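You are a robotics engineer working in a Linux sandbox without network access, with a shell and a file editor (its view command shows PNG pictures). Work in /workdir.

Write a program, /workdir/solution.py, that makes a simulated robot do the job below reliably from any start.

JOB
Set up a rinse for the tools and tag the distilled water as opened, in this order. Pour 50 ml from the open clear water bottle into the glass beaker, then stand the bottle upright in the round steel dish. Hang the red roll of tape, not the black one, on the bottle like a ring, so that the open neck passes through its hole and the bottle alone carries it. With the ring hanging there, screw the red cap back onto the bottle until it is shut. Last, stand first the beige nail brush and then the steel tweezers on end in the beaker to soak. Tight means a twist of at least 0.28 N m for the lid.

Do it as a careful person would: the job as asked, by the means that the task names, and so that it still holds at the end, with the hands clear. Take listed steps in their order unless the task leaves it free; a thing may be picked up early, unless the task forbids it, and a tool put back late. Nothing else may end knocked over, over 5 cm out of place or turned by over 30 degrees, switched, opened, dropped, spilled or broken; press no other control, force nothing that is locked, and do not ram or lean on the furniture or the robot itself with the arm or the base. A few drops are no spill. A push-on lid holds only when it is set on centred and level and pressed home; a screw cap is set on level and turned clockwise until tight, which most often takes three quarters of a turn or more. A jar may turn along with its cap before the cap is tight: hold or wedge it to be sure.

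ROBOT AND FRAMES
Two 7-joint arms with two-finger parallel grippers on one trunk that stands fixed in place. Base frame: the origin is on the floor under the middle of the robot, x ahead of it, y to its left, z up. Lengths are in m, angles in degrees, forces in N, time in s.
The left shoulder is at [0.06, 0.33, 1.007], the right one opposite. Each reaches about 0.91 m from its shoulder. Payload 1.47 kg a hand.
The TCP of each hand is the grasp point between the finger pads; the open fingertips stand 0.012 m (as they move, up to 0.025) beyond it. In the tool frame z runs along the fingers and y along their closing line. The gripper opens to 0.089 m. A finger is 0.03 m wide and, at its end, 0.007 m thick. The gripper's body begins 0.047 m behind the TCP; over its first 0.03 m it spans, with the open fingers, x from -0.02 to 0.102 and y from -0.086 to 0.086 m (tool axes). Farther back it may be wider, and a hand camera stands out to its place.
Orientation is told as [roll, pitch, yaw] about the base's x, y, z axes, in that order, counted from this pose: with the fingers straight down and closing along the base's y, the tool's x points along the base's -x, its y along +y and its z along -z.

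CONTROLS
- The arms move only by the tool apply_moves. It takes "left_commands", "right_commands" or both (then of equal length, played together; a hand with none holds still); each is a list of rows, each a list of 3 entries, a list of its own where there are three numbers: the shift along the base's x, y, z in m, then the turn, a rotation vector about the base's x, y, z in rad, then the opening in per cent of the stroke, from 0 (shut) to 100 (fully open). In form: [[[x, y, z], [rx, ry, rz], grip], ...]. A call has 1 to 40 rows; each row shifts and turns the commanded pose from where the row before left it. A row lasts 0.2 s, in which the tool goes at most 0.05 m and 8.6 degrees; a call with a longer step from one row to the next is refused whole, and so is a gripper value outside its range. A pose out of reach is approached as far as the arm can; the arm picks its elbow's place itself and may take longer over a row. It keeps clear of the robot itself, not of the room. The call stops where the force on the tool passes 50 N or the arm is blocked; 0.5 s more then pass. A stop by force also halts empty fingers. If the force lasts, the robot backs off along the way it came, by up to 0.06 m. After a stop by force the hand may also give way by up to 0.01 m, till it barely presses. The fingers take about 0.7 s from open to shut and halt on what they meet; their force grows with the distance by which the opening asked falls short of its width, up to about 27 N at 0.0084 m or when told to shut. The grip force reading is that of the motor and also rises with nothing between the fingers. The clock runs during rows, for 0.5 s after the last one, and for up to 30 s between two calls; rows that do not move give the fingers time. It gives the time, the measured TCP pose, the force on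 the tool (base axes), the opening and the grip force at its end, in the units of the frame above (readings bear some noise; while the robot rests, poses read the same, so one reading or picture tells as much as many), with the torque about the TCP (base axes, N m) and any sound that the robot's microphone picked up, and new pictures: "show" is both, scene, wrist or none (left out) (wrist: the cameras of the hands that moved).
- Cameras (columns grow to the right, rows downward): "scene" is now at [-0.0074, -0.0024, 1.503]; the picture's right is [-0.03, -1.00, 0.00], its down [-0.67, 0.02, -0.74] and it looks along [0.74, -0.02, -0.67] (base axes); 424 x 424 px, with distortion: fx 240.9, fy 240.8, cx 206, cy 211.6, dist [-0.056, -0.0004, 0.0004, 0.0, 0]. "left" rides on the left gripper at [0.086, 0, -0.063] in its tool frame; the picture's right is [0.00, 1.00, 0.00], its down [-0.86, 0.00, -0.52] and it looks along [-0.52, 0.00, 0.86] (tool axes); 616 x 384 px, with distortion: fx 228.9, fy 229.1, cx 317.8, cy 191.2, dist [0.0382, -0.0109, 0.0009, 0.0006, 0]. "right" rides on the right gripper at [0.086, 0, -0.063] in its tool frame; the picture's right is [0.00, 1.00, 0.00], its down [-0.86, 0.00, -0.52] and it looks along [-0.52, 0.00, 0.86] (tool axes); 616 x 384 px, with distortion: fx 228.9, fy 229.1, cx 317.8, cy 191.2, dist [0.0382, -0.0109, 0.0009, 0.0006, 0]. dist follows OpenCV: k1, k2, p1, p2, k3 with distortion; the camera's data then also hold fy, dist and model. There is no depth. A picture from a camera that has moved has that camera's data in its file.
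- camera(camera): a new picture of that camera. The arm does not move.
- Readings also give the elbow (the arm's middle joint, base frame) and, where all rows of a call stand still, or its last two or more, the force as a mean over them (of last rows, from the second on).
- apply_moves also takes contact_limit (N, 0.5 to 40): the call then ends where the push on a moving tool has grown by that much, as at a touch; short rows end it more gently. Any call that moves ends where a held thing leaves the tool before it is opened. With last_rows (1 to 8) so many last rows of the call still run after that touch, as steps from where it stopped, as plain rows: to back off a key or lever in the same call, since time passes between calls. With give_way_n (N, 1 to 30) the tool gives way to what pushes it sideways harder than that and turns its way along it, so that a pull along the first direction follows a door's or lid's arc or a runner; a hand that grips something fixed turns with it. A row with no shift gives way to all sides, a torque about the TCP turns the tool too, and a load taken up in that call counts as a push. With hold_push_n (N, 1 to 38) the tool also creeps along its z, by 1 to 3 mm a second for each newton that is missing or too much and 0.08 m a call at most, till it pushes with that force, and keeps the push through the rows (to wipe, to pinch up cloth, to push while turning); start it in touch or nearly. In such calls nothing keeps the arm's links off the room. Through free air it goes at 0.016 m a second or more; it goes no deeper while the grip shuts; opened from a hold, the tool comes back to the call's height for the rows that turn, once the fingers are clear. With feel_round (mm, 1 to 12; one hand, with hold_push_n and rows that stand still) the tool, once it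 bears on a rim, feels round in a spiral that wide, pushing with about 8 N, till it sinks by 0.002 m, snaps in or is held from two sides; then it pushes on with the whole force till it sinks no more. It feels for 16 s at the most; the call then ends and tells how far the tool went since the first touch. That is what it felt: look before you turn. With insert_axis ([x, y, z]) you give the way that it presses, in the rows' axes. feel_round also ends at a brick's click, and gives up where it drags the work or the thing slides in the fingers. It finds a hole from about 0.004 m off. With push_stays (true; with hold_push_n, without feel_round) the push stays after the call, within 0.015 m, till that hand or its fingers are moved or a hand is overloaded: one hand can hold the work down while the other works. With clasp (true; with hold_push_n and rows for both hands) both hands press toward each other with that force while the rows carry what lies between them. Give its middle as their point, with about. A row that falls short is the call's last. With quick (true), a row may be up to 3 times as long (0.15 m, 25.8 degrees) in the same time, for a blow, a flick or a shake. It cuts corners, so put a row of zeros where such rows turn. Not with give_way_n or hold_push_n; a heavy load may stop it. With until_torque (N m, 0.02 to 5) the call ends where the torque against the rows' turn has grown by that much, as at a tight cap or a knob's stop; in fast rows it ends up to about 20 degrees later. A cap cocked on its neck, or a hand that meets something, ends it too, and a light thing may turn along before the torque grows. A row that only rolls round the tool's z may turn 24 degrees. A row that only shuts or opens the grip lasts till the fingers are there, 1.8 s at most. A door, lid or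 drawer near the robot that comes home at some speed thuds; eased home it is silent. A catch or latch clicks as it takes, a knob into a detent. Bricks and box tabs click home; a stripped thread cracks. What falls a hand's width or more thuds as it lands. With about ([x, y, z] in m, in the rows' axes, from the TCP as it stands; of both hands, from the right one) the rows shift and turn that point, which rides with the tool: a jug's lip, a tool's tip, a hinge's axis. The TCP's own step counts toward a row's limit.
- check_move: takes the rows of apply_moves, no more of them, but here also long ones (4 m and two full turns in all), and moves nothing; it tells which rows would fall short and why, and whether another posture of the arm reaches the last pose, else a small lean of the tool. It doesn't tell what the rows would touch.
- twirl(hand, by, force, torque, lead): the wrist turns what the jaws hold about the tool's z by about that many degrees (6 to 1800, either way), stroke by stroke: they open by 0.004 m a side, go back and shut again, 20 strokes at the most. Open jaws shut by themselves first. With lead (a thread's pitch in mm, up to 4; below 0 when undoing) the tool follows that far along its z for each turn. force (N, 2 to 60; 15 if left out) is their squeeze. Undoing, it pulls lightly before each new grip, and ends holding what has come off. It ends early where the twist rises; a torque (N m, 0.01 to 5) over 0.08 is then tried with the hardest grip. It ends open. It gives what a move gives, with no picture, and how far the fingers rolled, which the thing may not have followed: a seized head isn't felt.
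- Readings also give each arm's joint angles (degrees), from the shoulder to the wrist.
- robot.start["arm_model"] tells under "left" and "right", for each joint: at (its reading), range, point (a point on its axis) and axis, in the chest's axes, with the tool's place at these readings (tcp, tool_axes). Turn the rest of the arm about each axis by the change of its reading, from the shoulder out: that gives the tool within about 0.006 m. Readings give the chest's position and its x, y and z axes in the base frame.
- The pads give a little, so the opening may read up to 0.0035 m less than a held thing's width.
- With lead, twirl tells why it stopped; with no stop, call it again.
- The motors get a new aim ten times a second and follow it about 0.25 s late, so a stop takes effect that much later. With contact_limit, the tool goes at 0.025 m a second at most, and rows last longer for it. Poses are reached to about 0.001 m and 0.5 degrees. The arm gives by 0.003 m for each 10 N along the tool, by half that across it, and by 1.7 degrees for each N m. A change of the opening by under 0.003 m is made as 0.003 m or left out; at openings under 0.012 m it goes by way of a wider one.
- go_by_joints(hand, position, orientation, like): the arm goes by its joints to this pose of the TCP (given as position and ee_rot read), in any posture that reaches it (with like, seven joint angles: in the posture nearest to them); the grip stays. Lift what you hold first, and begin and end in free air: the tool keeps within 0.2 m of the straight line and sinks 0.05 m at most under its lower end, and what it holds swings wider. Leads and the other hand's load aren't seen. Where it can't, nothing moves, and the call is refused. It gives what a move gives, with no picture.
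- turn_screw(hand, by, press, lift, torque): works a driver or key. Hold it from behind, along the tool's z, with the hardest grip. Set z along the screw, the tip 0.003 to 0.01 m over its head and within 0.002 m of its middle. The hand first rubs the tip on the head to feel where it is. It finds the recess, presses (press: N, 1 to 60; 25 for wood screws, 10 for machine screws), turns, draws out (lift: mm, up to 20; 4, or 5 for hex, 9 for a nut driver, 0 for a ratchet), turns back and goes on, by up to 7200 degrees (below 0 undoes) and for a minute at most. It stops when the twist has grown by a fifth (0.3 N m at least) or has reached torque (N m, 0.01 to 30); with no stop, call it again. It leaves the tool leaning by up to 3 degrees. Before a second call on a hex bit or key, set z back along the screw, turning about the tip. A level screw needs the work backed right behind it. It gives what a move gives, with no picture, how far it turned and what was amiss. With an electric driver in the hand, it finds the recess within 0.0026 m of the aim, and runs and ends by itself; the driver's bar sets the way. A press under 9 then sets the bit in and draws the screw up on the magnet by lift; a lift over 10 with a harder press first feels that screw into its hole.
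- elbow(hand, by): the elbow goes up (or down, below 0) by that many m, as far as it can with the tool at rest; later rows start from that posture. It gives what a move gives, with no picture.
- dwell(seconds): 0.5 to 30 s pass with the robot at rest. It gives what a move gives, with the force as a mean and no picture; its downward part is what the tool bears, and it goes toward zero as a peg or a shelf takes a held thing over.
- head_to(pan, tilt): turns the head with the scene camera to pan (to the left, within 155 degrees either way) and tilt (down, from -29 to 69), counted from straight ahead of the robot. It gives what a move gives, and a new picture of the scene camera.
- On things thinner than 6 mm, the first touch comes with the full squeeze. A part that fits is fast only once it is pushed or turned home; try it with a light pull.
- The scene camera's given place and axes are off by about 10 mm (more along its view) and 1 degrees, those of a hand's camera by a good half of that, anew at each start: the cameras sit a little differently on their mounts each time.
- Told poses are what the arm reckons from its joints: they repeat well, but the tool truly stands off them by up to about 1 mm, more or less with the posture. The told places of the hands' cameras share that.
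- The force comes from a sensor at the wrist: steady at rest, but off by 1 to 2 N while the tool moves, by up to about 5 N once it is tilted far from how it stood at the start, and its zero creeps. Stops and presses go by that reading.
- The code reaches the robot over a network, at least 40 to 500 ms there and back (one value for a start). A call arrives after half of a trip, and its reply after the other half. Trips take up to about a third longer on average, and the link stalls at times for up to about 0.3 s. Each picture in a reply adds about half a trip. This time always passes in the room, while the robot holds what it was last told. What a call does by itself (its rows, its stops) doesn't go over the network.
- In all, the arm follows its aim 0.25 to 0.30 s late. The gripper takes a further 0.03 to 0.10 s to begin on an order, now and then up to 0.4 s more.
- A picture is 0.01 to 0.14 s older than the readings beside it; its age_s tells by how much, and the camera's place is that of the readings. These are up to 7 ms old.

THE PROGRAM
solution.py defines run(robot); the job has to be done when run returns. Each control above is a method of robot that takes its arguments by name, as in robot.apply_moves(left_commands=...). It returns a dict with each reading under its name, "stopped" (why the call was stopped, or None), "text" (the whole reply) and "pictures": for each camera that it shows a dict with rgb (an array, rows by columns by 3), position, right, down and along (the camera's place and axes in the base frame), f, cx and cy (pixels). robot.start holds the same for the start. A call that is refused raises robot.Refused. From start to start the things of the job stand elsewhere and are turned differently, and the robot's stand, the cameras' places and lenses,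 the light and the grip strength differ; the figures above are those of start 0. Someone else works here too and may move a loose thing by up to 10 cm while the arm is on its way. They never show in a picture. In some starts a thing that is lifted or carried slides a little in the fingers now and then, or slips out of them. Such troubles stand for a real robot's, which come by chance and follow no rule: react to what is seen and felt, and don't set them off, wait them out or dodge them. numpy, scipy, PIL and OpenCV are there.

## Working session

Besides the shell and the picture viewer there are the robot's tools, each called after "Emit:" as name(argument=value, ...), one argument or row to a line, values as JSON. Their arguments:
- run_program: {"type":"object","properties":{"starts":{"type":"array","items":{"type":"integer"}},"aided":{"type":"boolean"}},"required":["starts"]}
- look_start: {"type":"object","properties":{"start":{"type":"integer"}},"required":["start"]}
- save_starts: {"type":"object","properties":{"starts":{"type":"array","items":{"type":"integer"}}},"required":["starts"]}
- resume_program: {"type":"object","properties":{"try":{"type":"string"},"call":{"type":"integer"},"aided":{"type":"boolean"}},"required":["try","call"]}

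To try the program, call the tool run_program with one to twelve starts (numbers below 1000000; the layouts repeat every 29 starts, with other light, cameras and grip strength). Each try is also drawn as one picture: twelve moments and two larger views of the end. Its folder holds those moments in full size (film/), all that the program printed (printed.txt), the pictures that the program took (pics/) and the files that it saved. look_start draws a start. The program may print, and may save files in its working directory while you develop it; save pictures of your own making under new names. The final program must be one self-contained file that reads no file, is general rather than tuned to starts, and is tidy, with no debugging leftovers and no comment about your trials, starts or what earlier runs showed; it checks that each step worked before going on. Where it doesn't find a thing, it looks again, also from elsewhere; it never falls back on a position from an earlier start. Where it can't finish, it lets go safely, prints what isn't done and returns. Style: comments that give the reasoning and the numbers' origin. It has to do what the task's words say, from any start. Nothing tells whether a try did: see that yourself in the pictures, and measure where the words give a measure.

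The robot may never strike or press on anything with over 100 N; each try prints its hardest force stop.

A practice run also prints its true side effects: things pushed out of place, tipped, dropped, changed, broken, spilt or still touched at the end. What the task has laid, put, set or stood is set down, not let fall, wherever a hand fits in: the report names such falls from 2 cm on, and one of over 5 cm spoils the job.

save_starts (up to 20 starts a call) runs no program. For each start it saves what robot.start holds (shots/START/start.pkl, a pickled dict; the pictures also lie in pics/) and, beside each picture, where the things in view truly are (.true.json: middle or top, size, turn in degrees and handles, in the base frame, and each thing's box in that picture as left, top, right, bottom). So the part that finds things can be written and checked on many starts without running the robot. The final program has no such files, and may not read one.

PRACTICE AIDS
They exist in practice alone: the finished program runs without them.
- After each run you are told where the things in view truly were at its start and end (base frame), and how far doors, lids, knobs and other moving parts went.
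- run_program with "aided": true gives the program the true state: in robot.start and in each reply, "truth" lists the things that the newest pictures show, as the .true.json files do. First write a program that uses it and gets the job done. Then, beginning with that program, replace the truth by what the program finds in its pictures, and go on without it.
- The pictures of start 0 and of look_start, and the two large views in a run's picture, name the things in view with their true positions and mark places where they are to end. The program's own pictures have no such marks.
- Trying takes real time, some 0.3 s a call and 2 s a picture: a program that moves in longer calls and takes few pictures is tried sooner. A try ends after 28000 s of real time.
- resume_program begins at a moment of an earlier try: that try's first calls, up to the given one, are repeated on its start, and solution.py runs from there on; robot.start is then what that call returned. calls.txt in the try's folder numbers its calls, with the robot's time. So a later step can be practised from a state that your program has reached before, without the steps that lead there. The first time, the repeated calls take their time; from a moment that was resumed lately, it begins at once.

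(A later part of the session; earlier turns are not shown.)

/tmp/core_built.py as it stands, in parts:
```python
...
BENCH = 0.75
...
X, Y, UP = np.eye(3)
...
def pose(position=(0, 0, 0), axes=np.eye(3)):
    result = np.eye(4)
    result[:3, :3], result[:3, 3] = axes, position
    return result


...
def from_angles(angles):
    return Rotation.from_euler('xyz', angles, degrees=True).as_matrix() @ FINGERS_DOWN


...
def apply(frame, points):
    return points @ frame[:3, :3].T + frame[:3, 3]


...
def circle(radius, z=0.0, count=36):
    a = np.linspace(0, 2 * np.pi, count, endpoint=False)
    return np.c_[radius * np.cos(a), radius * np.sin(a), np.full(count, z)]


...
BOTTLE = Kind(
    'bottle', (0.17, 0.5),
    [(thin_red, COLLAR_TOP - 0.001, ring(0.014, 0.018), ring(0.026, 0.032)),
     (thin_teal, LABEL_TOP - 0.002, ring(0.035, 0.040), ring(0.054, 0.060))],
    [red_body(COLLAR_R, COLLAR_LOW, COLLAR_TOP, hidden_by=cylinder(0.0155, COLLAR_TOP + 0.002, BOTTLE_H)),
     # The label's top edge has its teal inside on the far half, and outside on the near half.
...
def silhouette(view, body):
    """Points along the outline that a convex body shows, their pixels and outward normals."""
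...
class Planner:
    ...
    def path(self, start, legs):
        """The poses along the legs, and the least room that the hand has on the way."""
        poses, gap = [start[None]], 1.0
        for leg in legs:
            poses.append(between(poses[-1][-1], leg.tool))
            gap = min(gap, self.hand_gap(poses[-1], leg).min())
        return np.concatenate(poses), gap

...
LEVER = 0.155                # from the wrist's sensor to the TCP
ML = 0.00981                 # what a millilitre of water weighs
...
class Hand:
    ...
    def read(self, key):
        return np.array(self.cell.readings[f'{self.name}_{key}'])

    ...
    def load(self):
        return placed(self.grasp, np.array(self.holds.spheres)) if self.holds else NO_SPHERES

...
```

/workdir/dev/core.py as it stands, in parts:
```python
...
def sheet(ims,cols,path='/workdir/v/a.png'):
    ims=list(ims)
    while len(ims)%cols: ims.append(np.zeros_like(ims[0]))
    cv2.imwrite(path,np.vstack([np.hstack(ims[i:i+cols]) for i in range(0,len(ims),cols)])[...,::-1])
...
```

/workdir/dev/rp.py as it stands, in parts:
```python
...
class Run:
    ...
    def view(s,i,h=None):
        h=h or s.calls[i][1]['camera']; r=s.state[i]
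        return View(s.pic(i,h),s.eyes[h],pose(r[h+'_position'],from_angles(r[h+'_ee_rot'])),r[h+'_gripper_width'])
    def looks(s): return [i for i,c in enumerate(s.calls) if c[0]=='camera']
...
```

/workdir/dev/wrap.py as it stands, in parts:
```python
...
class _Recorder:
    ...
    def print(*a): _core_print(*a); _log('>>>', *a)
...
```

Emit:
run_program(
  starts=[258,259,260,261],
)

```text
start 258: the program ran to its end; ended at 477 s after 324 calls; force stops 0; side effects: none; picture: runs/021_start258/film.png
truly, at the start (base frame, m): distilled water bottle middle [0.584, -0.106, 0.871], turned 11.0 degrees; lab beaker middle [0.765, -0.353, 0.797], turned -99.0 degrees; parts dish top [0.631, 0.218, 0.764], turned 118.0 degrees; insulating tape middle [0.708, 0.514, 0.759], turned -133.0 degrees; nail brush middle [0.722, -0.485, 0.767], turned 88.0 degrees; beaker top [0.765, -0.355, 0.754], turned -99.0 degrees; tweezers middle [0.598, -0.368, 0.754], turned -56.0 degrees
truly, at the end (base frame, m): distilled water bottle middle [0.596, 0.206, 0.885], turned 25.0 degrees; lab beaker middle [0.765, -0.353, 0.797], turned -99.0 degrees; parts dish top [0.595, 0.205, 0.764], turned 115.0 degrees; insulating tape middle [0.596, 0.206, 0.975], turned -125.0 degrees; nail brush middle [0.774, -0.359, 0.801], turned 155.0 degrees; beaker top [0.765, -0.355, 0.754], turned -99.0 degrees; tweezers middle [0.752, -0.351, 0.807], turned 49.0 degrees; lid middle [0.596, 0.206, 1.0], turned 154.0 degrees; insulating tape middle [0.675, 0.41, 0.759], turned -90.0 degrees; steel parts dish middle [0.595, 0.205, 0.771], turned 115.0 degrees; soldering iron middle [0.873, 0.372, 0.788], turned -90.0 degrees; rechargeable battery middle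 [0.848, -0.456, 0.757], turned -81.0 degrees
truly, parts that move: copy socket jaw slides from 0 (shut) to 5 (open) mm: 0 at the start, 0 to 0 on the way, 0 at the end; tester bay spring slides from 0 (shut) to 4 (open) mm: -0 at the start, -0 to -0 on the way, -0 at the end; copy socket lever turns from 0 (shut) to 80 (open) degrees: 0 at the start, 0 to 0 on the way, 0 at the end; tester dial turns from 0 (shut) to 180 (open) degrees: 0 at the start, 0 to 0 on the way, 0 at the end; write button slides from 0 (shut) to 3 (open) mm: -0 at the start, -0 to -0 on the way, -0 at the end; first charger bay spring slides from 0 (shut) to 4 (open) mm: -0 at the start, -0 to -0 on the way, -0 at the end; second charger bay spring slides from 0 (shut) to 4 (open) mm: -0 at the start, -0 to -0 on the way, -0 at the end; check button slides from 0 (shut) to 3 (open) mm: -0 at the start, -0 to -0 on the way, -0 at the end
WEIGHED 53.8
poured 54 ml
screw the cap on: the cap slipped out of the fingers
done

start 259: the program ran to its end; ended at 521 s after 290 calls; force stops 0; side effects: none; picture: runs/021_start259/film.png
truly, at the start (base frame, m): distilled water bottle middle [0.669, 0.019, 0.871], turned 92.0 degrees; lab beaker middle [0.72, -0.225, 0.797], turned 153.0 degrees; parts dish top [0.598, 0.319, 0.764], turned -83.0 degrees; insulating tape middle [0.729, 0.458, 0.759], turned 32.0 degrees; nail brush middle [0.586, -0.366, 0.767], turned 97.0 degrees; beaker top [0.718, -0.224, 0.754], turned 153.0 degrees; tweezers middle [0.699, -0.325, 0.754], turned 160.0 degrees
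truly, at the end (base frame, m): distilled water bottle middle [0.565, 0.303, 0.885], turned 115.0 degrees; lab beaker middle [0.72, -0.225, 0.797], turned 153.0 degrees; parts dish top [0.564, 0.301, 0.764], turned -86.0 degrees; insulating tape middle [0.565, 0.303, 0.975], turned -95.0 degrees; nail brush middle [0.723, -0.232, 0.801], turned 121.0 degrees; beaker top [0.718, -0.224, 0.754], turned 153.0 degrees; tweezers middle [0.701, -0.219, 0.809], turned 56.0 degrees; lid middle [0.565, 0.303, 1.0], turned -179.0 degrees; insulating tape middle [0.625, 0.51, 0.759], turned -90.0 degrees; steel parts dish middle [0.564, 0.301, 0.771], turned -86.0 degrees; soldering iron middle [0.822, 0.472, 0.788], turned -90.0 degrees; rechargeable battery middle [0.791, -0.434, 0.757], turned -76.0 degrees; rechargeable battery middle [0.806, -0.473, 0.757], turned -101.0 degrees; rechargeable battery middle [0.798, -0.356, 0.757], turned -81.0 degrees; rechargeable battery middle [0.812, -0.395, 0.757], turned -98.0 degrees; iron stand middle [0.822, 0.467, 0.773], turned -90.0 degrees
truly, parts that move: copy socket lever turns from 0 (shut) to 80 (open) degrees: 0 at the start, 0 to 0 on the way, 0 at the end; tester dial turns from 0 (shut) to 180 (open) degrees: 0 at the start, 0 to 0 on the way, 0 at the end; copy socket jaw slides from 0 (shut) to 5 (open) mm: 0 at the start, 0 to 0 on the way, 0 at the end; write button slides from 0 (shut) to 3 (open) mm: -0 at the start, -0 to -0 on the way, -0 at the end; check button slides from 0 (shut) to 3 (open) mm: -0 at the start, -0 to -0 on the way, -0 at the end; tester bay spring slides from 0 (shut) to 4 (open) mm: -0 at the start, -0 to -0 on the way, -0 at the end; first charger bay spring slides from 0 (shut) to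 4 (open) mm: -0 at the start, -0 to -0 on the way, -0 at the end; soldering station switch turns from 0 (shut) to 44 (open) degrees: -0 at the start, -0 to -0 on the way, -0 at the end
WEIGHED 43.7
poured 49 ml
done

start 260: the program ran to its end; ended at 474 s after 326 calls; force stops 0; side effects: none; picture: runs/021_start260/film.png
truly, at the start (base frame, m): distilled water bottle middle [0.677, -0.021, 0.871], turned -30.0 degrees; lab beaker middle [0.569, -0.106, 0.797], turned 170.0 degrees; parts dish top [0.665, 0.22, 0.764], turned -90.0 degrees; insulating tape middle [0.626, 0.578, 0.759], turned -90.0 degrees; nail brush middle [0.604, -0.273, 0.767], turned 173.0 degrees; tweezers middle [0.561, -0.431, 0.754], turned -25.0 degrees; lid middle [0.57, 0.12, 0.761], turned -90.0 degrees
truly, at the end (base frame, m): distilled water bottle middle [0.627, 0.207, 0.885], turned -35.0 degrees; lab beaker middle [0.569, -0.106, 0.797], turned 170.0 degrees; parts dish top [0.628, 0.209, 0.764], turned -91.0 degrees; insulating tape middle [0.627, 0.207, 0.975], turned -95.0 degrees; nail brush middle [0.566, -0.099, 0.801], turned 92.0 degrees; beaker top [0.567, -0.106, 0.754], turned 170.0 degrees; tweezers middle [0.574, -0.129, 0.814], turned 80.0 degrees; lid middle [0.627, 0.207, 1.0], turned 136.0 degrees; insulating tape middle [0.625, 0.46, 0.759], turned -90.0 degrees; soldering iron middle [0.823, 0.422, 0.788], turned -90.0 degrees; steel parts dish middle [0.628, 0.209, 0.771], turned -91.0 degrees; rechargeable battery middle [0.791, -0.484, 0.757], turned -76.0 degrees; rechargeable battery middle [0.798, -0.406, 0.757], turned -81.0 degrees; rechargeable battery middle [0.812, -0.445, 0.757], turned -98.0 degrees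; rechargeable battery middle [0.806, -0.523, 0.757], turned -101.0 degrees; iron stand middle [0.822, 0.417, 0.773], turned -90.0 degrees
truly, parts that move: soldering station switch turns from 0 (shut) to 44 (open) degrees: -0 at the start, -0 to -0 on the way, -0 at the end; copy socket jaw slides from 0 (shut) to 5 (open) mm: 0 at the start, 0 to 0 on the way, 0 at the end; tester dial turns from 0 (shut) to 180 (open) degrees: 0 at the start, 0 to 0 on the way, 0 at the end; first charger bay spring slides from 0 (shut) to 4 (open) mm: -0 at the start, -0 to -0 on the way, -0 at the end; tester bay spring slides from 0 (shut) to 4 (open) mm: -0 at the start, -0 to -0 on the way, -0 at the end; check button slides from 0 (shut) to 3 (open) mm: -0 at the start, -0 to -0 on the way, -0 at the end; copy socket lever turns from 0 (shut) to 80 (open) degrees: 0 at the start, 0 to 0 on the way, 0 at the end; write button slides from 0 (shut) to 3 (open) mm: -0 at the start, -0 to -0 on the way, -0 at the end
pour 50 ml into the beaker: the bottle slipped out of the fingers
pour 50 ml into the beaker: lost sight of the bottle
WEIGHED 52.8
poured 48 ml
stand the tweezers in the beaker: the right hand has no free way to the beaker
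done

start 261: the program ran to its end; ended at 431 s after 298 calls; force stops 0; side effects: none; picture: runs/021_start261/film.png
truly, at the start (base frame, m): distilled water bottle middle [0.656, 0.072, 0.871], turned 106.0 degrees; lab beaker middle [0.59, -0.234, 0.797], turned 161.0 degrees; parts dish top [0.665, 0.22, 0.764], turned -90.0 degrees; insulating tape middle [0.529, 0.31, 0.759], turned -80.0 degrees; nail brush middle [0.573, -0.352, 0.767], turned -148.0 degrees; beaker top [0.588, -0.233, 0.754], turned 161.0 degrees; tweezers middle [0.646, -0.481, 0.754], turned 177.0 degrees
truly, at the end (base frame, m): distilled water bottle middle [0.632, 0.205, 0.885], turned 113.0 degrees; lab beaker middle [0.588, -0.234, 0.797], turned 161.0 degrees; insulating tape middle [0.632, 0.205, 0.975], turned -127.0 degrees; nail brush middle [0.591, -0.229, 0.801], turned 47.0 degrees; beaker top [0.586, -0.233, 0.754], turned 161.0 degrees; tweezers middle [0.577, -0.256, 0.814], turned 80.0 degrees; lid middle [0.632, 0.205, 1.0], turned 140.0 degrees; insulating tape middle [0.625, 0.46, 0.759], turned -90.0 degrees; soldering iron middle [0.823, 0.422, 0.788], turned -90.0 degrees; steel parts dish middle [0.63, 0.209, 0.771], turned -93.0 degrees; rechargeable battery middle [0.791, -0.484, 0.757], turned -76.0 degrees; rechargeable battery middle [0.798, -0.406, 0.757], turned -81.0 degrees; rechargeable battery middle [0.812, -0.445, 0.757], turned -98.0 degrees; rechargeable battery middle [0.806, -0.523, 0.757], turned -101.0 degrees; iron stand middle [0.822, 0.417, 0.773], turned -90.0 degrees; second charger bay spring middle [0.846, -0.356, 0.784], slid to -0.0 (shut 0.0, open 0.004)
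truly, parts that move: soldering station switch turns from 0 (shut) to 44 (open) degrees: -0 at the start, -0 to -0 on the way, -0 at the end; copy socket jaw slides from 0 (shut) to 5 (open) mm: 0 at the start, 0 to 0 on the way, 0 at the end; tester dial turns from 0 (shut) to 180 (open) degrees: 0 at the start, 0 to 0 on the way, 0 at the end; tester bay spring slides from 0 (shut) to 4 (open) mm: -0 at the start, -0 to -0 on the way, -0 at the end; check button slides from 0 (shut) to 3 (open) mm: -0 at the start, -0 to -0 on the way, -0 at the end; copy socket lever turns from 0 (shut) to 80 (open) degrees: 0 at the start, 0 to 0 on the way, 0 at the end; eraser timer dial turns from 0 (shut) to 270 (open) degrees: 0 at the start, 0 to 0 on the way, 0 at the end; fume fan switch turns from 0 (shut) to 44 (open) degrees: -0 at the start, -0 to -0 on the way, -0 at the end
WEIGHED 53.7
poured 54 ml
done
```

```bash
cd /workdir; f(){ sed -n $2p runs/$1/log.txt | grep -v 'can_reach $' | sed 's/ q\[.*\]//' | cut -c1-200 | awk '/fit beaker/{c++; if(c>1 && c<13) next} !/fit beaker/{c=0} {print}'; }; grep -n '>>>' runs/021_start258/log.txt runs/021_start260/log.txt; n=$(grep -n 'slipped' runs/021_start260/log.txt | head -1 | cut -d: -f1); f 021_start260 $((n-12)),$((n+50))
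```

```text
runs/021_start258/log.txt:292:>>> WEIGHED 53.8
runs/021_start258/log.txt:293:>>> poured 54 ml
runs/021_start258/log.txt:393:>>> screw the cap on: the cap slipped out of the fingers
runs/021_start258/log.txt:596:>>> done
runs/021_start260/log.txt:105:>>> pour 50 ml into the beaker: the bottle slipped out of the fingers
runs/021_start260/log.txt:120:>>> pour 50 ml into the beaker: lost sight of the bottle
runs/021_start260/log.txt:365:>>> WEIGHED 52.8
runs/021_start260/log.txt:366:>>> poured 48 ml
runs/021_start260/log.txt:595:>>> stand the tweezers in the beaker: the right hand has no free way to the beaker
runs/021_start260/log.txt:638:>>> done
      fit bottle 0.86 at (675.0,-19.8,871.5) lean 0.0 d(0.0,0.0,-0.0)
      fit beaker 0.00 at (567.7,-106.4,845.0) lean 0.0 d(0.0,0.0,0.0)
      cand beaker [0.13, 0.07, 0.06]
      fit dish 0.00 at (664.4,221.4,770.0) lean 0.0 d(0.0,0.0,0.0)
      cand dish [0.02, 0.01, 0.01]
14 32.4 persist/pour/take_bottle/reach_for/close_in/touch r (674.3,-21.4,890.1) x^0.0 w88.7 F[-0.8,-0.1,0.5]
15 33.5 persist/pour/take_bottle/weight/weigh 0.02 -0.00
16 34.5 persist/pour/take_bottle/weight/weigh -0.04 -0.01
17 35.6 persist/pour/take_bottle/weight/weigh 0.01 -0.00
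18 36.7 persist/pour/take_bottle/weight/weigh 0.05 0.01
19 38.2 persist/pour/take_bottle/lift/seize/move r (674.6,-20.5,889.9) x^0.0 w69.9 F[-0.3,-0.6,0.2]
20 39.9 persist/pour/take_bottle/lift/back_out/move r (674.2,-20.9,992.4) x^0.0 w28.1 F[-0.2,0.2,-1.9] STOP stopped in row 5 (right hand): the held thing left the tool; the commanded pose is now the m
>>> pour 50 ml into the beaker: the bottle slipped out of the fingers
21 40.9 persist/recover/release/move r (674.1,-20.7,992.4) x^0.0 w47.6 F[-0.1,0.1,0.2]
23 45.6 persist/pour/take_bottle/where/watch/go/move r (676.2,-18.6,1156.7) x^64.8 w88.4 F[0.5,0.2,0.3]
24 0.0 persist/pour/take_bottle/where/watch/look right
      cand bottle [0.21, 0.12, 0.09]
      fit bottle 0.57 at (835.8,-45.6,871.5) lean 0.0 d(-4.2,-1.6,-0.0)
26 48.1 persist/pour/take_bottle/reach_for/close_in/go/swing/move r (572.7,-69.8,1156.1) x^64.8 w88.4 F[0.2,-0.1,0.6]
27 51.4 persist/pour/take_bottle/reach_for/close_in/go/swing r (751.6,-116.6,1120.4) x^0.0 w88.4 F[-0.3,0.6,0.8]
29 53.1 persist/pour/take_bottle/reach_for/close_in/go/move r (751.5,-116.5,1019.8) x^0.0 w88.4 F[-0.1,0.0,0.2]
30 0.0 persist/pour/take_bottle/reach_for/close_in/look right
      fit bottle 0.11 at (838.9,-44.5,871.5) lean 0.0 d(3.2,1.0,-0.0)
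      cand bottle [0.14, 0.05, 0.02]
>>> pour 50 ml into the beaker: lost sight of the bottle
31 54.1 persist/recover/back_out/move r (751.5,-116.1,1019.7) x^0.0 w88.4 F[-0.2,0.1,0.2]
33 59.3 persist/pour/take_bottle/where/watch/go/move r (576.8,-43.7,1064.3) x^103.9 w88.4 F[-0.2,0.3,0.4]
34 0.0 persist/pour/take_bottle/where/watch/look right
      cand bottle [0.53, 0.15, 0.08]
      fit bottle 0.86 at (672.6,-15.2,871.5) lean 0.0 d(2.6,0.8,0.0)
36 64.6 persist/pour/take_bottle/reach_for/close_in/go/move r (654.6,-123.9,1018.8) x^0.2 w88.4 F[-0.4,0.1,0.0]
37 0.0 persist/pour/take_bottle/reach_for/close_in/look right
      fit bottle 0.80 at (667.9,-13.1,871.5) lean 0.0 d(-4.7,2.1,0.0)
      fit bottle 0.83 at (667.8,-13.1,871.5) lean 0.0 d(-0.1,0.0,0.0)
      fit beaker 0.00 at (567.7,-106.4,845.0) lean 0.0 d(0.0,0.0,0.0)
      cand beaker [0.21, 0.14, 0.07]
      fit dish 0.69 at (664.0,224.2,770.0) lean 0.0 d(-0.4,2.8,0.0)
38 66.5 persist/pour/take_bottle/reach_for/close_in/move r (652.0,-101.4,930.3) x^0.2 w88.4 F[-0.4,0.2,0.7]
39 0.0 persist/pour/take_bottle/reach_for/close_in/look right
      fit bottle 0.82 at (668.0,-13.9,871.5) lean 0.0 d(0.0,-0.8,0.0)
      fit bottle 0.82 at (668.0,-13.9,871.5) lean 0.0 d(0.0,0.0,0.0)
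      fit beaker 0.46 at (565.2,-105.9,845.0) lean 0.0 d(-2.5,0.4,0.0)
      fit beaker 0.38 at (565.4,-106.1,845.0) lean 0.0 d(-2.3,0.3,0.0)
      cand beaker [0.13, 0.12, 0.12]
      fit dish 0.38 at (664.0,226.3,770.0) lean 0.0 d(-0.3,4.9,0.0)
      cand dish [0.13, 0.1, 0.08]
40 68.1 persist/pour/take_bottle/reach_for/close_in/move r (657.5,-73.4,889.7) x^0.2 w88.4 F[-0.2,0.0,0.6]
```

```bash
cd /workdir; f(){ sed -n $2p runs/$1/log.txt | grep -v 'can_reach $' | sed 's/ q\[.*\]//' | cut -c1-200 | awk '/fit beaker/{c++; if(c>1 && c<13) next} !/fit beaker/{c=0} {print}'; }; n=$(grep -n 'slipped' runs/021_start258/log.txt | head -1 | cut -d: -f1); f 021_start258 $((n-8)),$((n+24))
```

```text
240 313.5 persist/screw_cap/take/lift/seize/move l (620.0,69.9,783.3) x^90.1 w34.5 F[-0.2,-0.3,0.1]
241 315.0 persist/screw_cap/take/lift/back_out/move l (620.2,69.8,837.9) x^90.1 w34.5 F[-0.1,-0.3,0.0]
242 0.0 persist/screw_cap/take/lift/look left
      fit cap 1.00 at (620.2,69.3,815.6) lean 0.0 d(-0.0,0.0,0.0)
      fit cap 1.00 at (620.1,69.0,816.2) lean 0.0 d(-0.1,-0.3,0.6)
      fit cap 1.00 at (620.1,68.9,816.4) lean 1.1 d(-0.1,-0.6,0.8)
244 318.3 persist/screw_cap/bring_to_neck/go/move l (628.7,55.4,838.0) x^90.1 w0.0 F[-0.2,-0.3,0.0] STOP stopped in row 7 (left hand): the held thing left the tool; the commanded pose is now the measu
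>>> screw the cap on: the cap slipped out of the fingers
245 319.6 persist/recover/release/move l (628.7,55.2,838.0) x^90.1 w20.1 F[-0.2,-0.3,0.2]
247 322.5 persist/screw_cap/take/reach_for/close_in/where/watch/go/move l (616.2,61.5,997.2) x^65.1 w88.8 F[-0.2,0.1,-0.2]
248 0.0 persist/screw_cap/take/reach_for/close_in/where/watch/look left
      cand cap [0.88, 0.0, 0.0]
      fit cap 1.00 at (656.4,82.5,761.0) lean 0.0 d(0.4,2.5,-0.0)
250 325.5 persist/screw_cap/take/reach_for/close_in/go/move l (656.6,83.5,913.1) x^90.0 w60.0 F[-0.1,-0.4,0.0]
251 0.0 persist/screw_cap/take/reach_for/close_in/look left
      fit cap 0.97 at (655.7,82.0,761.0) lean 0.0 d(-0.6,-0.4,0.0)
      fit bottle 0.54 at (595.2,203.9,885.5) lean 0.0 d(0.2,-1.5,-0.0)
      fit dish 0.89 at (596.4,204.2,770.0) lean 0.0 d(0.3,-1.5,-0.0)
252 327.6 persist/screw_cap/take/reach_for/close_in/move l (655.5,81.4,817.2) x^90.1 w60.0 F[0.1,-0.3,0.1]
253 0.0 persist/screw_cap/take/reach_for/close_in/look left
      fit cap 1.00 at (655.6,82.1,761.0) lean 0.0 d(-0.1,0.1,0.0)
      fit bottle 0.00 at (595.1,205.4,885.5) lean 0.0 d(0.0,0.0,0.0)
      cand bottle [0.0, 0.0, 0.0]
      fit dish 1.00 at (596.1,204.1,770.0) lean 0.0 d(0.0,-1.6,-0.0)
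254 330.0 persist/screw_cap/take/reach_for/close_in/touch l (655.6,82.4,783.5) x^89.9 w60.0 F[-0.1,-0.3,0.1]
255 331.3 persist/screw_cap/take/lift/seize/move l (655.5,82.1,783.5) x^89.8 w34.5 F[-0.1,-0.3,0.1]
256 332.7 persist/screw_cap/take/lift/back_out/move l (655.7,82.2,839.4) x^89.9 w34.5 F[0.2,0.0,0.0]
257 0.0 persist/screw_cap/take/lift/look left
      fit cap 0.94 at (655.8,82.2,816.9) lean 0.1 d(-0.0,-0.0,0.0)
      fit cap 0.94 at (655.3,81.2,817.2) lean 0.1 d(-0.5,-1.0,0.3)
```

```bash
cd /workdir/dev; export OMP_NUM_THREADS=1 OPENBLAS_NUM_THREADS=1; cat > t83.py <<'E'
from rp import *
R=Run('021_start260'); ims=[]
for i,p in ((13,[.675,-.0198]),(24,[.8358,-.0456]),(30,[.8358,-.0456]),(34,[.6726,-.0152])):
    if R.calls[i][0]!='camera': i=[j for j in R.looks() if j<=i][-1]
    v=R.view(i); im=v.rgb.copy()
    for o in BOTTLE.outlines:
      for q in silhouette(v,apply(pose([*p,BENCH]),o.body))[1]:
        cv2.circle(im,tuple(np.clip(q,-999,1999).astype(int)),1,(0,255,0),-1)
    ims.append(im)
sheet(ims,2)
print(R.calls[20][2]['text']); print(R.calls[21][2]['text'][:600])
E
python3 t83.py
```

```text
t: 39.9
left_position: [0.5608, 0.4399, 1.1004]
left_ee_rot: [0.2, 0.2, 60.0]
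left_ft_force: [-0.2, -0.1, 0.0]
left_torque: [0.03, -0.04, 0.0]
left_gripper_width: 0.0887
left_finger_force: 0.0
left_joint angles: [29.5, 10.9, -47.8, 85.5, 8.1, 87.4, -138.1]
left_elbow: [0.1581, 0.319, 1.2881]
right_position: [0.6742, -0.0209, 0.9924]
right_ee_rot: [-74.2, 90.0, -174.6]
right_ft_force: [-0.2, 0.2, -1.9]
right_torque: [-0.06, 0.02, -0.03]
right_gripper_width: 0.0281
right_finger_force: 27.9
right_joint angles: [27.7, 38.1, -25.1, 96.8, 113.0, 86.5, -130.4]
right_elbow: [0.2632, -0.248, 1.2078]
right joints allow a turn about the tool's z of: [300.0, -80.0]
chest position: [0.0001, 0.0002, 1.007]
chest axes: [[1.0, 0.0, 0.0], [0.0, 1.0, 0.0], [0.0, 0.0, 1.0]]
head pan, tilt: [3.4, 40.7]
stopped in row 5 (right hand): the held thing left the tool; the commanded pose is now the measured one
t: 40.9
left_position: [0.5608, 0.44, 1.1004]
left_ee_rot: [0.2, 0.2, 60.0]
left_ft_force: [-0.1, 0.0, 0.0]
left_mean force: [-0.21, -0.08, 0.01]
left_torque: [0.01, -0.01, 0.01]
left_gripper_width: 0.0887
left_finger_force: 0.0
left_joint angles: [29.5, 10.9, -47.8, 85.5, 8.1, 87.4, -138.1]
left_elbow: [0.1581, 0.3198, 1.2881]
right_position: [0.6741, -0.0207, 0.9924]
right_ee_rot: [-71.8, 90.0, -172.1]
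right_ft_force: [-0.1, 0.1, 0.2]
right_mean force: [-0.43, -0.02, -0.18]
right_torque: [-0.03, 0.02, -0.01]
right_gripper_width: 0.0476
right_finger_force: 0.1
right_joint angles: [27.7, 38.1,
```

View /workdir/v/a.png

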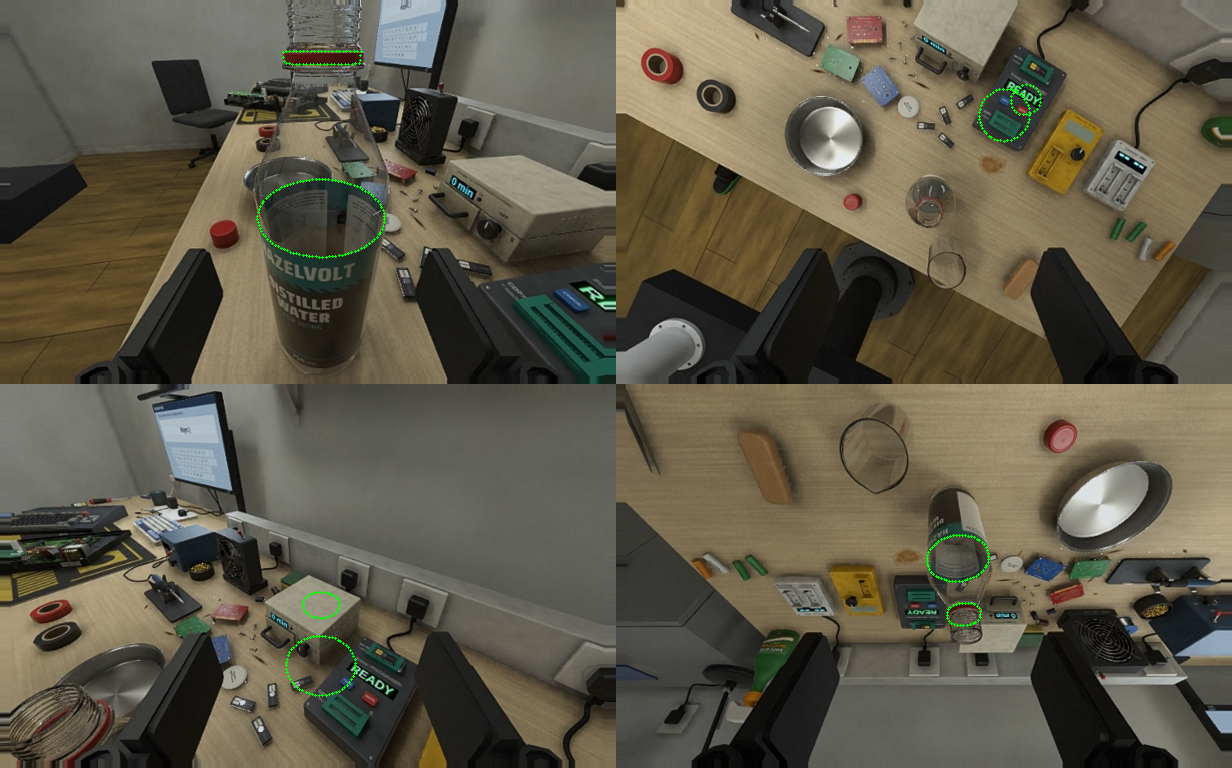

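```bash
cd /workdir; grep -l 'left the tool' runs/*/log.txt | while read f; do echo "== $f"; grep -v '^ ' $f | grep -v can_reach | grep -B3 'left the tool' | sed 's/ q\[.*\]//' | cut -c1-165; done
```

```text
== runs/012_start204/log.txt
296 0.0 persist/soak_brush/soak/take/reach_for/look right
297 535.8 persist/soak_brush/soak/take/reach_for/touch r (523.7,-413.3,781.4) x^59.9 w60.0 F[-0.8,-0.1,0.1]
298 537.6 persist/soak_brush/soak/take/lift/seize/move r (523.7,-413.4,781.5) x^59.9 w36.0 F[-0.8,0.0,0.2]
299 539.2 persist/soak_brush/soak/take/lift/back_out/move r (522.9,-413.2,888.8) x^60.2 w0.0 F[-0.5,0.0,-0.2] STOP stopped in row 6 (right hand): the held thing left
== runs/013_start207/log.txt
235 346.1 persist/soak_brush/soak/take/lift/seize/move r (624.7,-469.7,777.7) x^87.8 w36.0 F[0.0,-0.2,0.1]
236 348.0 persist/soak_brush/soak/take/lift/back_out/move r (625.0,-469.7,897.7) x^87.8 w36.0 F[-0.3,-0.1,-0.6]
237 0.0 persist/soak_brush/soak/take/lift/look right
239 353.3 persist/soak_brush/soak/go/move r (526.5,-60.5,941.1) x^16.2 w0.0 F[0.2,0.3,-1.5] STOP stopped in row 20 (right hand): the held thing left the tool; the co
== runs/013_start210/log.txt
145 295.9 persist/soak_brush/soak/take/lift/seize/move r (571.0,-223.6,781.3) x^49.9 w36.0 F[0.8,-2.3,1.8]
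146 298.1 persist/soak_brush/soak/take/lift/back_out/move r (570.8,-223.9,901.6) x^50.0 w36.0 F[0.8,-2.6,1.1]
147 0.0 persist/soak_brush/soak/take/lift/look right
149 302.3 persist/soak_brush/soak/go/move r (539.1,-158.4,941.5) x^80.6 w0.0 F[0.1,-1.6,1.7] STOP stopped in row 10 (right hand): the held thing left the tool; the c
== runs/021_start258/log.txt
240 313.5 persist/screw_cap/take/lift/seize/move l (620.0,69.9,783.3) x^90.1 w34.5 F[-0.2,-0.3,0.1]
241 315.0 persist/screw_cap/take/lift/back_out/move l (620.2,69.8,837.9) x^90.1 w34.5 F[-0.1,-0.3,0.0]
242 0.0 persist/screw_cap/take/lift/look left
244 318.3 persist/screw_cap/bring_to_neck/go/move l (628.7,55.4,838.0) x^90.1 w0.0 F[-0.2,-0.3,0.0] STOP stopped in row 7 (left hand): the held thing left the tool; 
== runs/021_start260/log.txt
17 35.6 persist/pour/take_bottle/weight/weigh 0.01 -0.00
18 36.7 persist/pour/take_bottle/weight/weigh 0.05 0.01
19 38.2 persist/pour/take_bottle/lift/seize/move r (674.6,-20.5,889.9) x^0.0 w69.9 F[-0.3,-0.6,0.2]
20 39.9 persist/pour/take_bottle/lift/back_out/move r (674.2,-20.9,992.4) x^0.0 w28.1 F[-0.2,0.2,-1.9] STOP stopped in row 5 (right hand): the held thing left the to
```

```bash
cd /workdir; cat src/d_arm.py | sed -n 60,353p
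```

```text
            twist[:3, :3] = np.cross(np.eye(3), axis)
            twist[:3, 3] = -np.cross(axis, point)
        # The elbow is straight at 23 degrees, and folds the arm onto itself beyond about 160.
        limits = np.array(model['range'], float) + [3, -3]
        limits[3], limits[5, 1] = (28, 162), 150
        self.low, self.high = np.radians(limits).T
        # Beyond these, the shoulder is turned over or the wrist is bent backward.
        limits[0, 0], limits[2, 1], limits[5, 0] = -45, 45, 0
        self.easy = np.radians(limits).T

    def forward(self, q):
        """The tool's pose, and each joint's point and axis."""
        frame, points, axes = np.eye(4), [], []
        for twist, point, axis, angle in zip(self.twists, self.points, self.axes, (q - self.at).T):
            angle = angle[:, None, None]
            frame = frame @ (np.eye(4) + np.sin(angle) * twist + (1 - np.cos(angle)) * (twist @ twist))
            points.append(frame[:, :3, :3] @ point + frame[:, :3, 3])
            axes.append(frame[:, :3, :3] @ axis)
        return frame @ self.tool, np.stack(points, 1), np.stack(axes, 1)

    def solve(self, targets, q, steps):
        """Damped least-norm steps toward the targets, which is how the rows move the arm too."""
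        free = np.ones(q.shape)
        for step in range(steps + 1):
            tool, points, axes = self.forward(q)
            spin = 0.5 * np.cross(tool[:, :3, :3], targets[:, :3, :3], axis=1).sum(2)
            error = np.c_[targets[:, :3, 3] - tool[:, :3, 3], 0.3 * spin]
            reached = np.linalg.norm(error, axis=1) < 0.001
            if step == steps or (step and reached.all()):
                return q, reached & (np.einsum('nij,nij->n', tool[:, :3, :3], targets[:, :3, :3]) > 2)
            slopes = np.concatenate([np.cross(axes, tool[:, None, :3, 3] - points), 0.3 * axes], 2)
            slopes *= free[..., None]
            change = (slopes @ np.linalg.solve(np.swapaxes(slopes, 1, 2) @ slopes + 1e-4 * np.eye(6),
                                               error[..., None]))[..., 0]
            change /= np.maximum(1, abs(change).max(1, keepdims=True) / 0.5)
            # A joint that has run into its limit sits the next step out.
            q, wanted = np.clip(q + change, self.low, self.high), q + change
            free = np.where(q == wanted, 1.0, 0.02)

    def links(self, q):
        """Spheres over the upper arm, the elbow, the forearm and the wrist."""
        points = self.forward(q.reshape(-1, 7))[1]
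        shoulder, elbow, wrist = points[:, 0], points[:, 3], points[:, 5]
        centres = [(shoulder + elbow) / 2] + [elbow + s * (wrist - elbow) for s in np.linspace(0, 1, 5)]
        radii = np.broadcast_to([[0.06], [0.07], [0.06], [0.06], [0.06], [0.055]], (len(points), 6, 1))
        return np.concatenate([np.stack(centres, 1), radii], 2).reshape(*q.shape[:-1], 6, 4)


# ------------------------------------------------------------------------------ planning moves

CHANCE = np.random.default_rng(0)    # each plan draws anew, so that a second one differs from the first


@dataclass
class Leg:
    """A straight move to a pose. `near` names the things that the hand is meant to come up to."""
    tool: np.ndarray
    width: float
    load: np.ndarray = None  # spheres in tool axes
    near: tuple = ()


@dataclass
class Option:
    """One way of doing something: its legs, how much it is disliked, and the caller's note."""
    legs: list
    cost: float = 0.0
    note: object = None


@dataclass
class Way:
    """How to get to an option's first pose: by rows through `via`, or by way of a new posture."""
    cost: float
    option: Option
    via: list = None
    posture: np.ndarray = None


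def between(a, b, step=0.035, degrees=14):
    """Poses along the straight move from a to b, without a itself."""
    shift, spin = difference(a, b)
    count = int(np.ceil(max(np.linalg.norm(shift) / step,
                            np.degrees(np.linalg.norm(spin)) / degrees, 1e-6)))
    shares = np.arange(1, count + 1)[:, None] / count
    poses = np.tile(np.eye(4), (count, 1, 1))
    poses[:, :3, :3] = Rotation.from_rotvec(shares * spin).as_matrix() @ a[:3, :3]
    poses[:, :3, 3] = a[:3, 3] + shares * shift
    return poses


def tightness(gap, had=1.0):
    """The cost of passing this closely: none beyond 3 cm, and ruled out under 2 mm.

    An arm that `had` little room to begin with may move on, only not closer still.
    """
    gap = gap + max(0.03 - had, 0) * (gap > had - 0.001)
    return np.where(gap < 0.002, np.inf, 2 * np.clip(1 - gap / 0.03, 0, 1) ** 2)


class Planner:
    """Weighs moves of one arm against the bench, the things on it and the other arm."""

    def __init__(self, arm, other_arm, columns, corner, loose):
        self.arm, self.other_arm, self.columns = arm, other_arm, columns
        self.corner = corner     # where the bench's front edge meets its right one
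        self.loose = loose       # the spheres of a load that could be picked up again after a fall

    def columns_but(self, near=()):
        return np.vstack([NO_SPHERES] + [c for kind, c in self.columns.items() if kind not in near])

    def bench_gap(self, spheres):
        out = self.corner[0] - spheres[..., 0]
        over = spheres[..., 2] - BENCH - CLUTTER
        gap = np.where((out > 0) & (over > 0), np.hypot(out, over), np.maximum(out, over))
        return (gap - spheres[..., 3]).min(-1)

    def hand_gap(self, poses, leg):
        """How much room the hand and its load have at each pose."""
        tips = np.vstack([finger_spheres(leg.width), NO_SPHERES if leg.load is None else leg.load])
        body = placed(poses, np.vstack([PALM, tips]))
        low = body[..., :len(PALM), :] if leg.near else body
        return np.min([column_gap(body, self.columns_but(leg.near)), self.bench_gap(low) + 0.01,
                       column_gap(body, POSTS), sphere_gap(body, self.other_arm) - 0.005], 0)

    def link_gap(self, q):
        links = self.arm.links(q)
        return np.min([column_gap(links, self.columns_but()), self.bench_gap(links),
                       column_gap(links[..., :4, :], POSTS[:1]), column_gap(links[..., 4:, :], POSTS),
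                       sphere_gap(links, self.other_arm) - 0.01], 0) - 0.005

    def blindness(self, eye, point):
        """The cost of looking past the other arm, or past a thing that is not the one looked at."""
        line = np.c_[eye + np.linspace(0, 1, 15)[:, None] * (point - eye), np.zeros(15)]
        columns = self.columns_but()
        columns = columns[np.linalg.norm(columns[:, :2] - point[:2], axis=1) > 0.05]
        return 2 * ramp(-min(sphere_gap(line, self.other_arm), column_gap(line, columns)), -0.04, 0.02)

    def peril(self, poses):
        """The cost of carrying the load along the poses: by how far it would fall if it slipped.

        It bounces about as far as its top has fallen, which near an edge means the floor.
        """
        if not len(self.loose):
            return 0.0
        load = placed(poses, self.loose)
        top = (load[..., 2] + load[..., 3]).max(-1) - BENCH
        inside = (load[..., :2].mean(-2) - self.corner).min(-1)
        return 0.3 * (top + BENCH * ramp(1.5 * top - inside, 0.05, 0.25)).sum()

    def low_roads(self, here, tool):
        """Ways toward a pose that keep the load low, and perhaps level, until it is nearly there."""
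        if not len(self.loose):
            return []
        now, then = placed(here, self.loose), placed(tool, self.loose)
        low = max((now[:, 2] - now[:, 3]).min(), BENCH + CLUTTER + 0.015)
        climb, roads = (then[:, 2] - then[:, 3]).min() - low, []
        *_, z, w = Rotation.from_matrix(tool[:3, :3] @ here[:3, :3].T).as_quat()
        level = turn(UP, 2 * np.degrees(np.arctan2(z, w))) @ here[:3, :3]      # the turn's level part
        middle = self.loose[:, :3].mean(0)
        for aside in (-60, 0, 60) if climb > 0.04 else ():
            foot = shifted(tool, climb * (0.7 * heading(bearing(here[:3, 3] - tool[:3, 3]) + aside) - UP))
            roads += [[foot], [at_height(pose(apply(foot, middle) - level @ middle, level), here[2, 3]), foot]]
        return roads

    def path(self, start, legs):
        """The poses along the legs, and the least room that the hand has on the way."""
        poses, gap = [start[None]], 1.0
        for leg in legs:
            poses.append(between(poses[-1][-1], leg.tool))
            gap = min(gap, self.hand_gap(poses[-1], leg).min())
        return np.concatenate(poses), gap

    def follow(self, paths, q, had=1.0):
        """Follow each path from its posture. Returns the costs and the last postures."""
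        length = max(map(len, paths))
        poses = np.stack([path[np.minimum(np.arange(length), len(path) - 1)] for path in paths])
        postures, cost = [q], np.zeros(len(q))
        for k in range(1, length):
            live = np.isfinite(cost) & (k < np.array([len(path) for path in paths]))
            q = q.copy()
            if live.any():
                q[live], reached = self.arm.solve(poses[live, k], q[live], 7)
                cost[live] += np.where(reached, 0, np.inf)
            postures.append(q)
        postures = np.stack(postures, 1)
        live = np.isfinite(cost)
        if live.any():
            way = postures[live]
            margin = np.degrees(np.minimum(way - self.arm.low, self.arm.high - way)[:, 1:].min((1, 2)))
            jump = np.degrees(abs(np.diff(way, axis=1)).max((1, 2)))     # large near a singularity
            odd = np.maximum(self.arm.easy[0] - way, way - self.arm.easy[1]).max(1).clip(0, 0.5).sum(1)
            cost[live] += (np.clip(1 - margin / 20, 0, 1) ** 2 + np.clip(jump / 20 - 1, 0, None) + 2 * odd
                           + tightness(self.link_gap(way).min(1), had))
        return cost, q

    def gate(self, tool):
        """A pose high over the given one, and near enough for the wrist to get up there."""
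        high = at_height(tool, max(tool[2, 3], HIGH))
        wrist = backed(high, 0.247)[:3, 3] - self.arm.points[0]
        room = np.sqrt(max(0.6 ** 2 - wrist[2] ** 2, 0.09))
        return shifted(high, -unit(wrist * [1, 1, 0]) * max(np.hypot(*wrist[:2]) - room, 0))

    def stretch(self, option):
        """The cost of having the wrist near the end of its reach."""
        wrists = np.array([backed(leg.tool, 0.247)[:3, 3] for leg in option.legs])
        far = np.linalg.norm(wrists - self.arm.points[0], axis=1).max()
        return np.inf if far > 0.76 else 10 * max(far - 0.62, 0)

    def shortlist(self, options, count=20):
        """The options that leave the hand the most room, each with its cost."""
        rated = [(option.cost + self.stretch(option) + tightness(gap) + self.peril(poses), option)
                 for option in options for poses, gap in [self.path(option.legs[0].tool, option.legs)]]
        rated = sorted((r for r in rated if np.isfinite(r[0])), key=lambda r: r[0])
        return rated[:count]

    def by_rows(self, here, q, rated):
        """Ways that keep the arm's posture."""
        ways, paths = [], []
        for cost, option in rated:
            entry = option.legs[0]
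            rest = self.path(entry.tool, option.legs[1:])[0][1:]
            had = self.hand_gap(here[None], Leg(here, entry.width, entry.load))[0]
            rise = shifted(here, max(entry.tool[2, 3] - here[2, 3], 0.05) * UP)
            for extra, via in ((0, []), (0.15, [rise]), (0.15, [self.gate(entry.tool)]),
                               (0.3, [self.gate(here), self.gate(entry.tool)]),
                               (0.4, [rise, self.gate(here), self.gate(entry.tool)]),
                               *((0, road) for road in self.low_roads(here, entry.tool))):
                poses, gap = self.path(here, [Leg(tool, entry.width, entry.load)
                                              for tool in via + [entry.tool]])
                extra += tightness(gap, had) + self.peril(poses)
                if np.isfinite(extra):
                    paths.append(np.concatenate([poses, rest]))
                    ways.append(Way(cost + extra + 0.01 * len(paths[-1]), option, via=via))
        if ways:
            costs, _ = self.follow(paths, np.tile(q, (len(ways), 1)), self.link_gap(q))
            for way, cost in zip(ways, costs):
                way.cost += cost
        return [way for way in ways if np.isfinite(way.cost)]

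    def by_joints(self, here, q, rated, seeds=28):
        """Ways that begin with a swing into a new posture, high over the option's first pose."""
        starts = []
        for cost, option in rated:
            entry = option.legs[0]
            gate = self.gate(entry.tool)
            poses, gap = self.path(gate, [Leg(gate, entry.width, entry.load)] + option.legs)
            if gap >= 0.002:
                peril = self.peril(self.path(here, [replace(entry, tool=tool) for tool in
                                                    (self.gate(here), gate, entry.tool)])[0])
                starts.append((cost + peril + 0.01 * len(poses), option, poses))
        if not starts:
            return []
        index = np.repeat(np.arange(len(starts)), seeds)
        guesses = CHANCE.uniform(*self.arm.easy, (len(index), 7))
        postures, reached = self.arm.solve(np.stack([starts[i][2][0] for i in index]), guesses, 25)
        reached &= postures[:, 5] > -0.35        # go_by_joints shuns a wrist that is bent far backward
        index, postures = index[reached], postures[reached]
        if not len(index):
            return []
        costs, ends = self.follow([starts[i][2] for i in index], postures)
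        elbow_height = self.arm.links(ends)[:, 1, 2]
        costs += 0.5 + 0.12 * abs(postures - q).max(1) + 3 * np.clip(1.1 - elbow_height, 0, None)
        return [Way(starts[i][0] + cost, starts[i][1], posture=posture)
                for i, cost, posture in zip(index, costs, postures)
                if np.isfinite(cost) and abs(posture - q).max() > 0.3]

    def joint_route(self, start, goal, leg):
        """Postures from one to the other, by way of a third where the direct swing is not clear.

        Each swing also meets go_by_joints' own bounds, so that it has no reason to go round.
        """
        spread = np.linspace(0.1, 1, 150)[:, None] * CHANCE.normal(size=(150, 7))
        middles = np.clip((start + goal) / 2 + spread, self.arm.low + 0.1, self.arm.high - 0.1)
        shares = np.linspace(0, 1, 13)[:, None]

        def roomy(gap, least):
            """A swing that begins with less room than this has to gain it quickly."""
            return (gap > np.minimum(least, gap[:, :1] - 0.01 + 0.12 * shares.T)).all(1)

        def clear(a, b):
            q = a[:, None] + shares * (b - a)[:, None]
            poses = self.arm.forward(q.reshape(-1, 7))[0].reshape(*q.shape[:2], 4, 4)
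            p = poses[..., :3, 3]
            line = p[:, :1] + shares * (p[:, -1:] - p[:, :1])
            return ((np.linalg.norm(p - line, axis=2).max(1) < 0.19)
                    & (p[..., 2].min(1) > np.minimum(p[:, 0, 2], p[:, -1, 2]) - 0.045)
                    & roomy(self.hand_gap(poses, leg), 0.03) & roomy(self.link_gap(q), 0.01))

        if clear(start[None], goal[None])[0]:
            return [goal]
        good = clear(np.tile(start, (150, 1)), middles) & clear(middles, np.tile(goal, (150, 1)))
        return [middles[np.argmax(good)], goal] if good.any() else None
```

```bash
cd /workdir/dev; export OMP_NUM_THREADS=1 OPENBLAS_NUM_THREADS=1; cat > t84.py <<'E'
from rp import *
D=[os.path.dirname(f) for p in sys.argv[1:] for f in sorted(glob.glob('/workdir/runs/'+p+'/calls.pkl'))]
for d in D:
    calls=pickle.load(open(d+'/calls.pkl','rb')); log=open(d+'/log.txt').read().split('\n'); W={int(l.split()[0]):l.split()[2] for l in log if l[:1].isdigit() and len(l.split())>2}
    rows=[]; seg=0
    for i,w in W.items():
        if 'let_run' in w and calls[i][0]=='apply_moves': seg+=1
        if 'let_run' in w and calls[i][0]=='dwell':
            r=calls[i][2]; R=from_angles(r['right_ee_rot']); z=R[:,2]
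            rows.append((seg,r['t'],np.degrees(np.arccos(R[2,0])),(np.array(r['right_torque'])+np.cross(LEVER*z,r['right_ft_force']))@np.cross(UP,z)/LEVER,-r['right_mean force'][2]))
    s,t,ti,q,f=np.array(rows).T; q=(q[s==0].mean()-q)/ML; f=(f[s==0].mean()-f)/ML
    print(d[-3:],[l for l in log if 'poured' in l][0][4:])
    for k in np.unique(s):
        Q,F=q[s==k],f[s==k]
        if len(Q)>30: Q,F=([c.mean() for c in np.array_split(x,len(x)//10)] for x in (Q,F)); print(f'   {ti[s==k][0]:.1f} t{t[s==k][0]:.0f} means of 10: q',np.round(Q,1),'f',np.round(F,1),'sd',q[s==k].std().round(1))
        else: print(f'   {ti[s==k][0]:.1f} t{t[s==k][0]:.0f} q',*Q.round().astype(int),'| f',*F.round().astype(int))
E
python3 t84.py '021*'
```

```text
258 poured 54 ml
   89.2 t60 means of 10: q [-0.1 -0.6  2.6  0.2  0.2 -2.4] f [ 3.7  3.  -0.9 -1.5 -4.4 -0.6] sd 3.9
   93.0 t130 q 6 13 18 22 | f -22 -15 -10 -7
   93.3 t136 q 26 31 37 26 | f 9 12 17 17
   93.4 t141 q 36 37 32 36 | f 20 21 22 21
   93.9 t146 q 35 39 45 38 44 | f 33 34 37 39 40
   89.4 t153 q 41 45 42 44 41 36 36 43 | f 63 61 63 64 64 64 66 67
   94.0 t163 q 58 58 | f 47 48
   89.3 t167 means of 10: q [55.4 54.4 55.  53.9 54.5] f [58.6 53.3 54.3 57.5 58. ] sd 3.1
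259 poured 49 ml
   88.8 t71 means of 10: q [ 2.2  2.4  0.9 -0.5 -2.  -3.4] f [-1.5 -2.7 -3.  -0.4  2.   6.1] sd 4.7
   92.3 t158 q 6 6 1 1 | f 44 46 49 51
   93.6 t165 q 15 25 30 30 | f 68 74 81 83
   93.8 t172 q 31 42 52 | f 91 94 95
   88.9 t178 means of 10: q [44.5 46.7 46.1 44.8 40.8] f [46.4 43.4 43.6 44.1 46.1] sd 4.4
260 poured 48 ml
   89.3 t97 means of 10: q [-1.8 -0.1 -2.6  0.8  0.5  3.4] f [-0.4  1.7  3.3 -1.4 -1.8 -1.4] sd 4.6
   93.2 t166 q 16 16 27 23 | f 11 17 21 26
   93.8 t171 q 38 42 52 53 | f 48 55 60 62
   89.2 t176 means of 10: q [49.4 51.5 53.  54.6 50.9] f [65.6 61.7 62.6 60.6 61.2] sd 4.9
261 poured 54 ml
   89.0 t59 means of 10: q [ 1.2 -1.1  0.7  0.9 -1.6 -0. ] f [  5.6   7.8   4.8   1.8  -6.9 -14.4] sd 3.9
   93.0 t126 q 9 9 10 19 | f -23 -20 -14 -10
   93.5 t131 q 18 22 16 26 | f -17 -13 -10 -8
   94.3 t136 q 32 38 38 38 51 38 48 55 | f 27 31 36 39 42 41 40 41
   89.2 t146 means of 10: q [56.3 54.5 52.7 53.8 52.6] f [49.5 49.9 51.5 52.  54.2] sd 3.9
```

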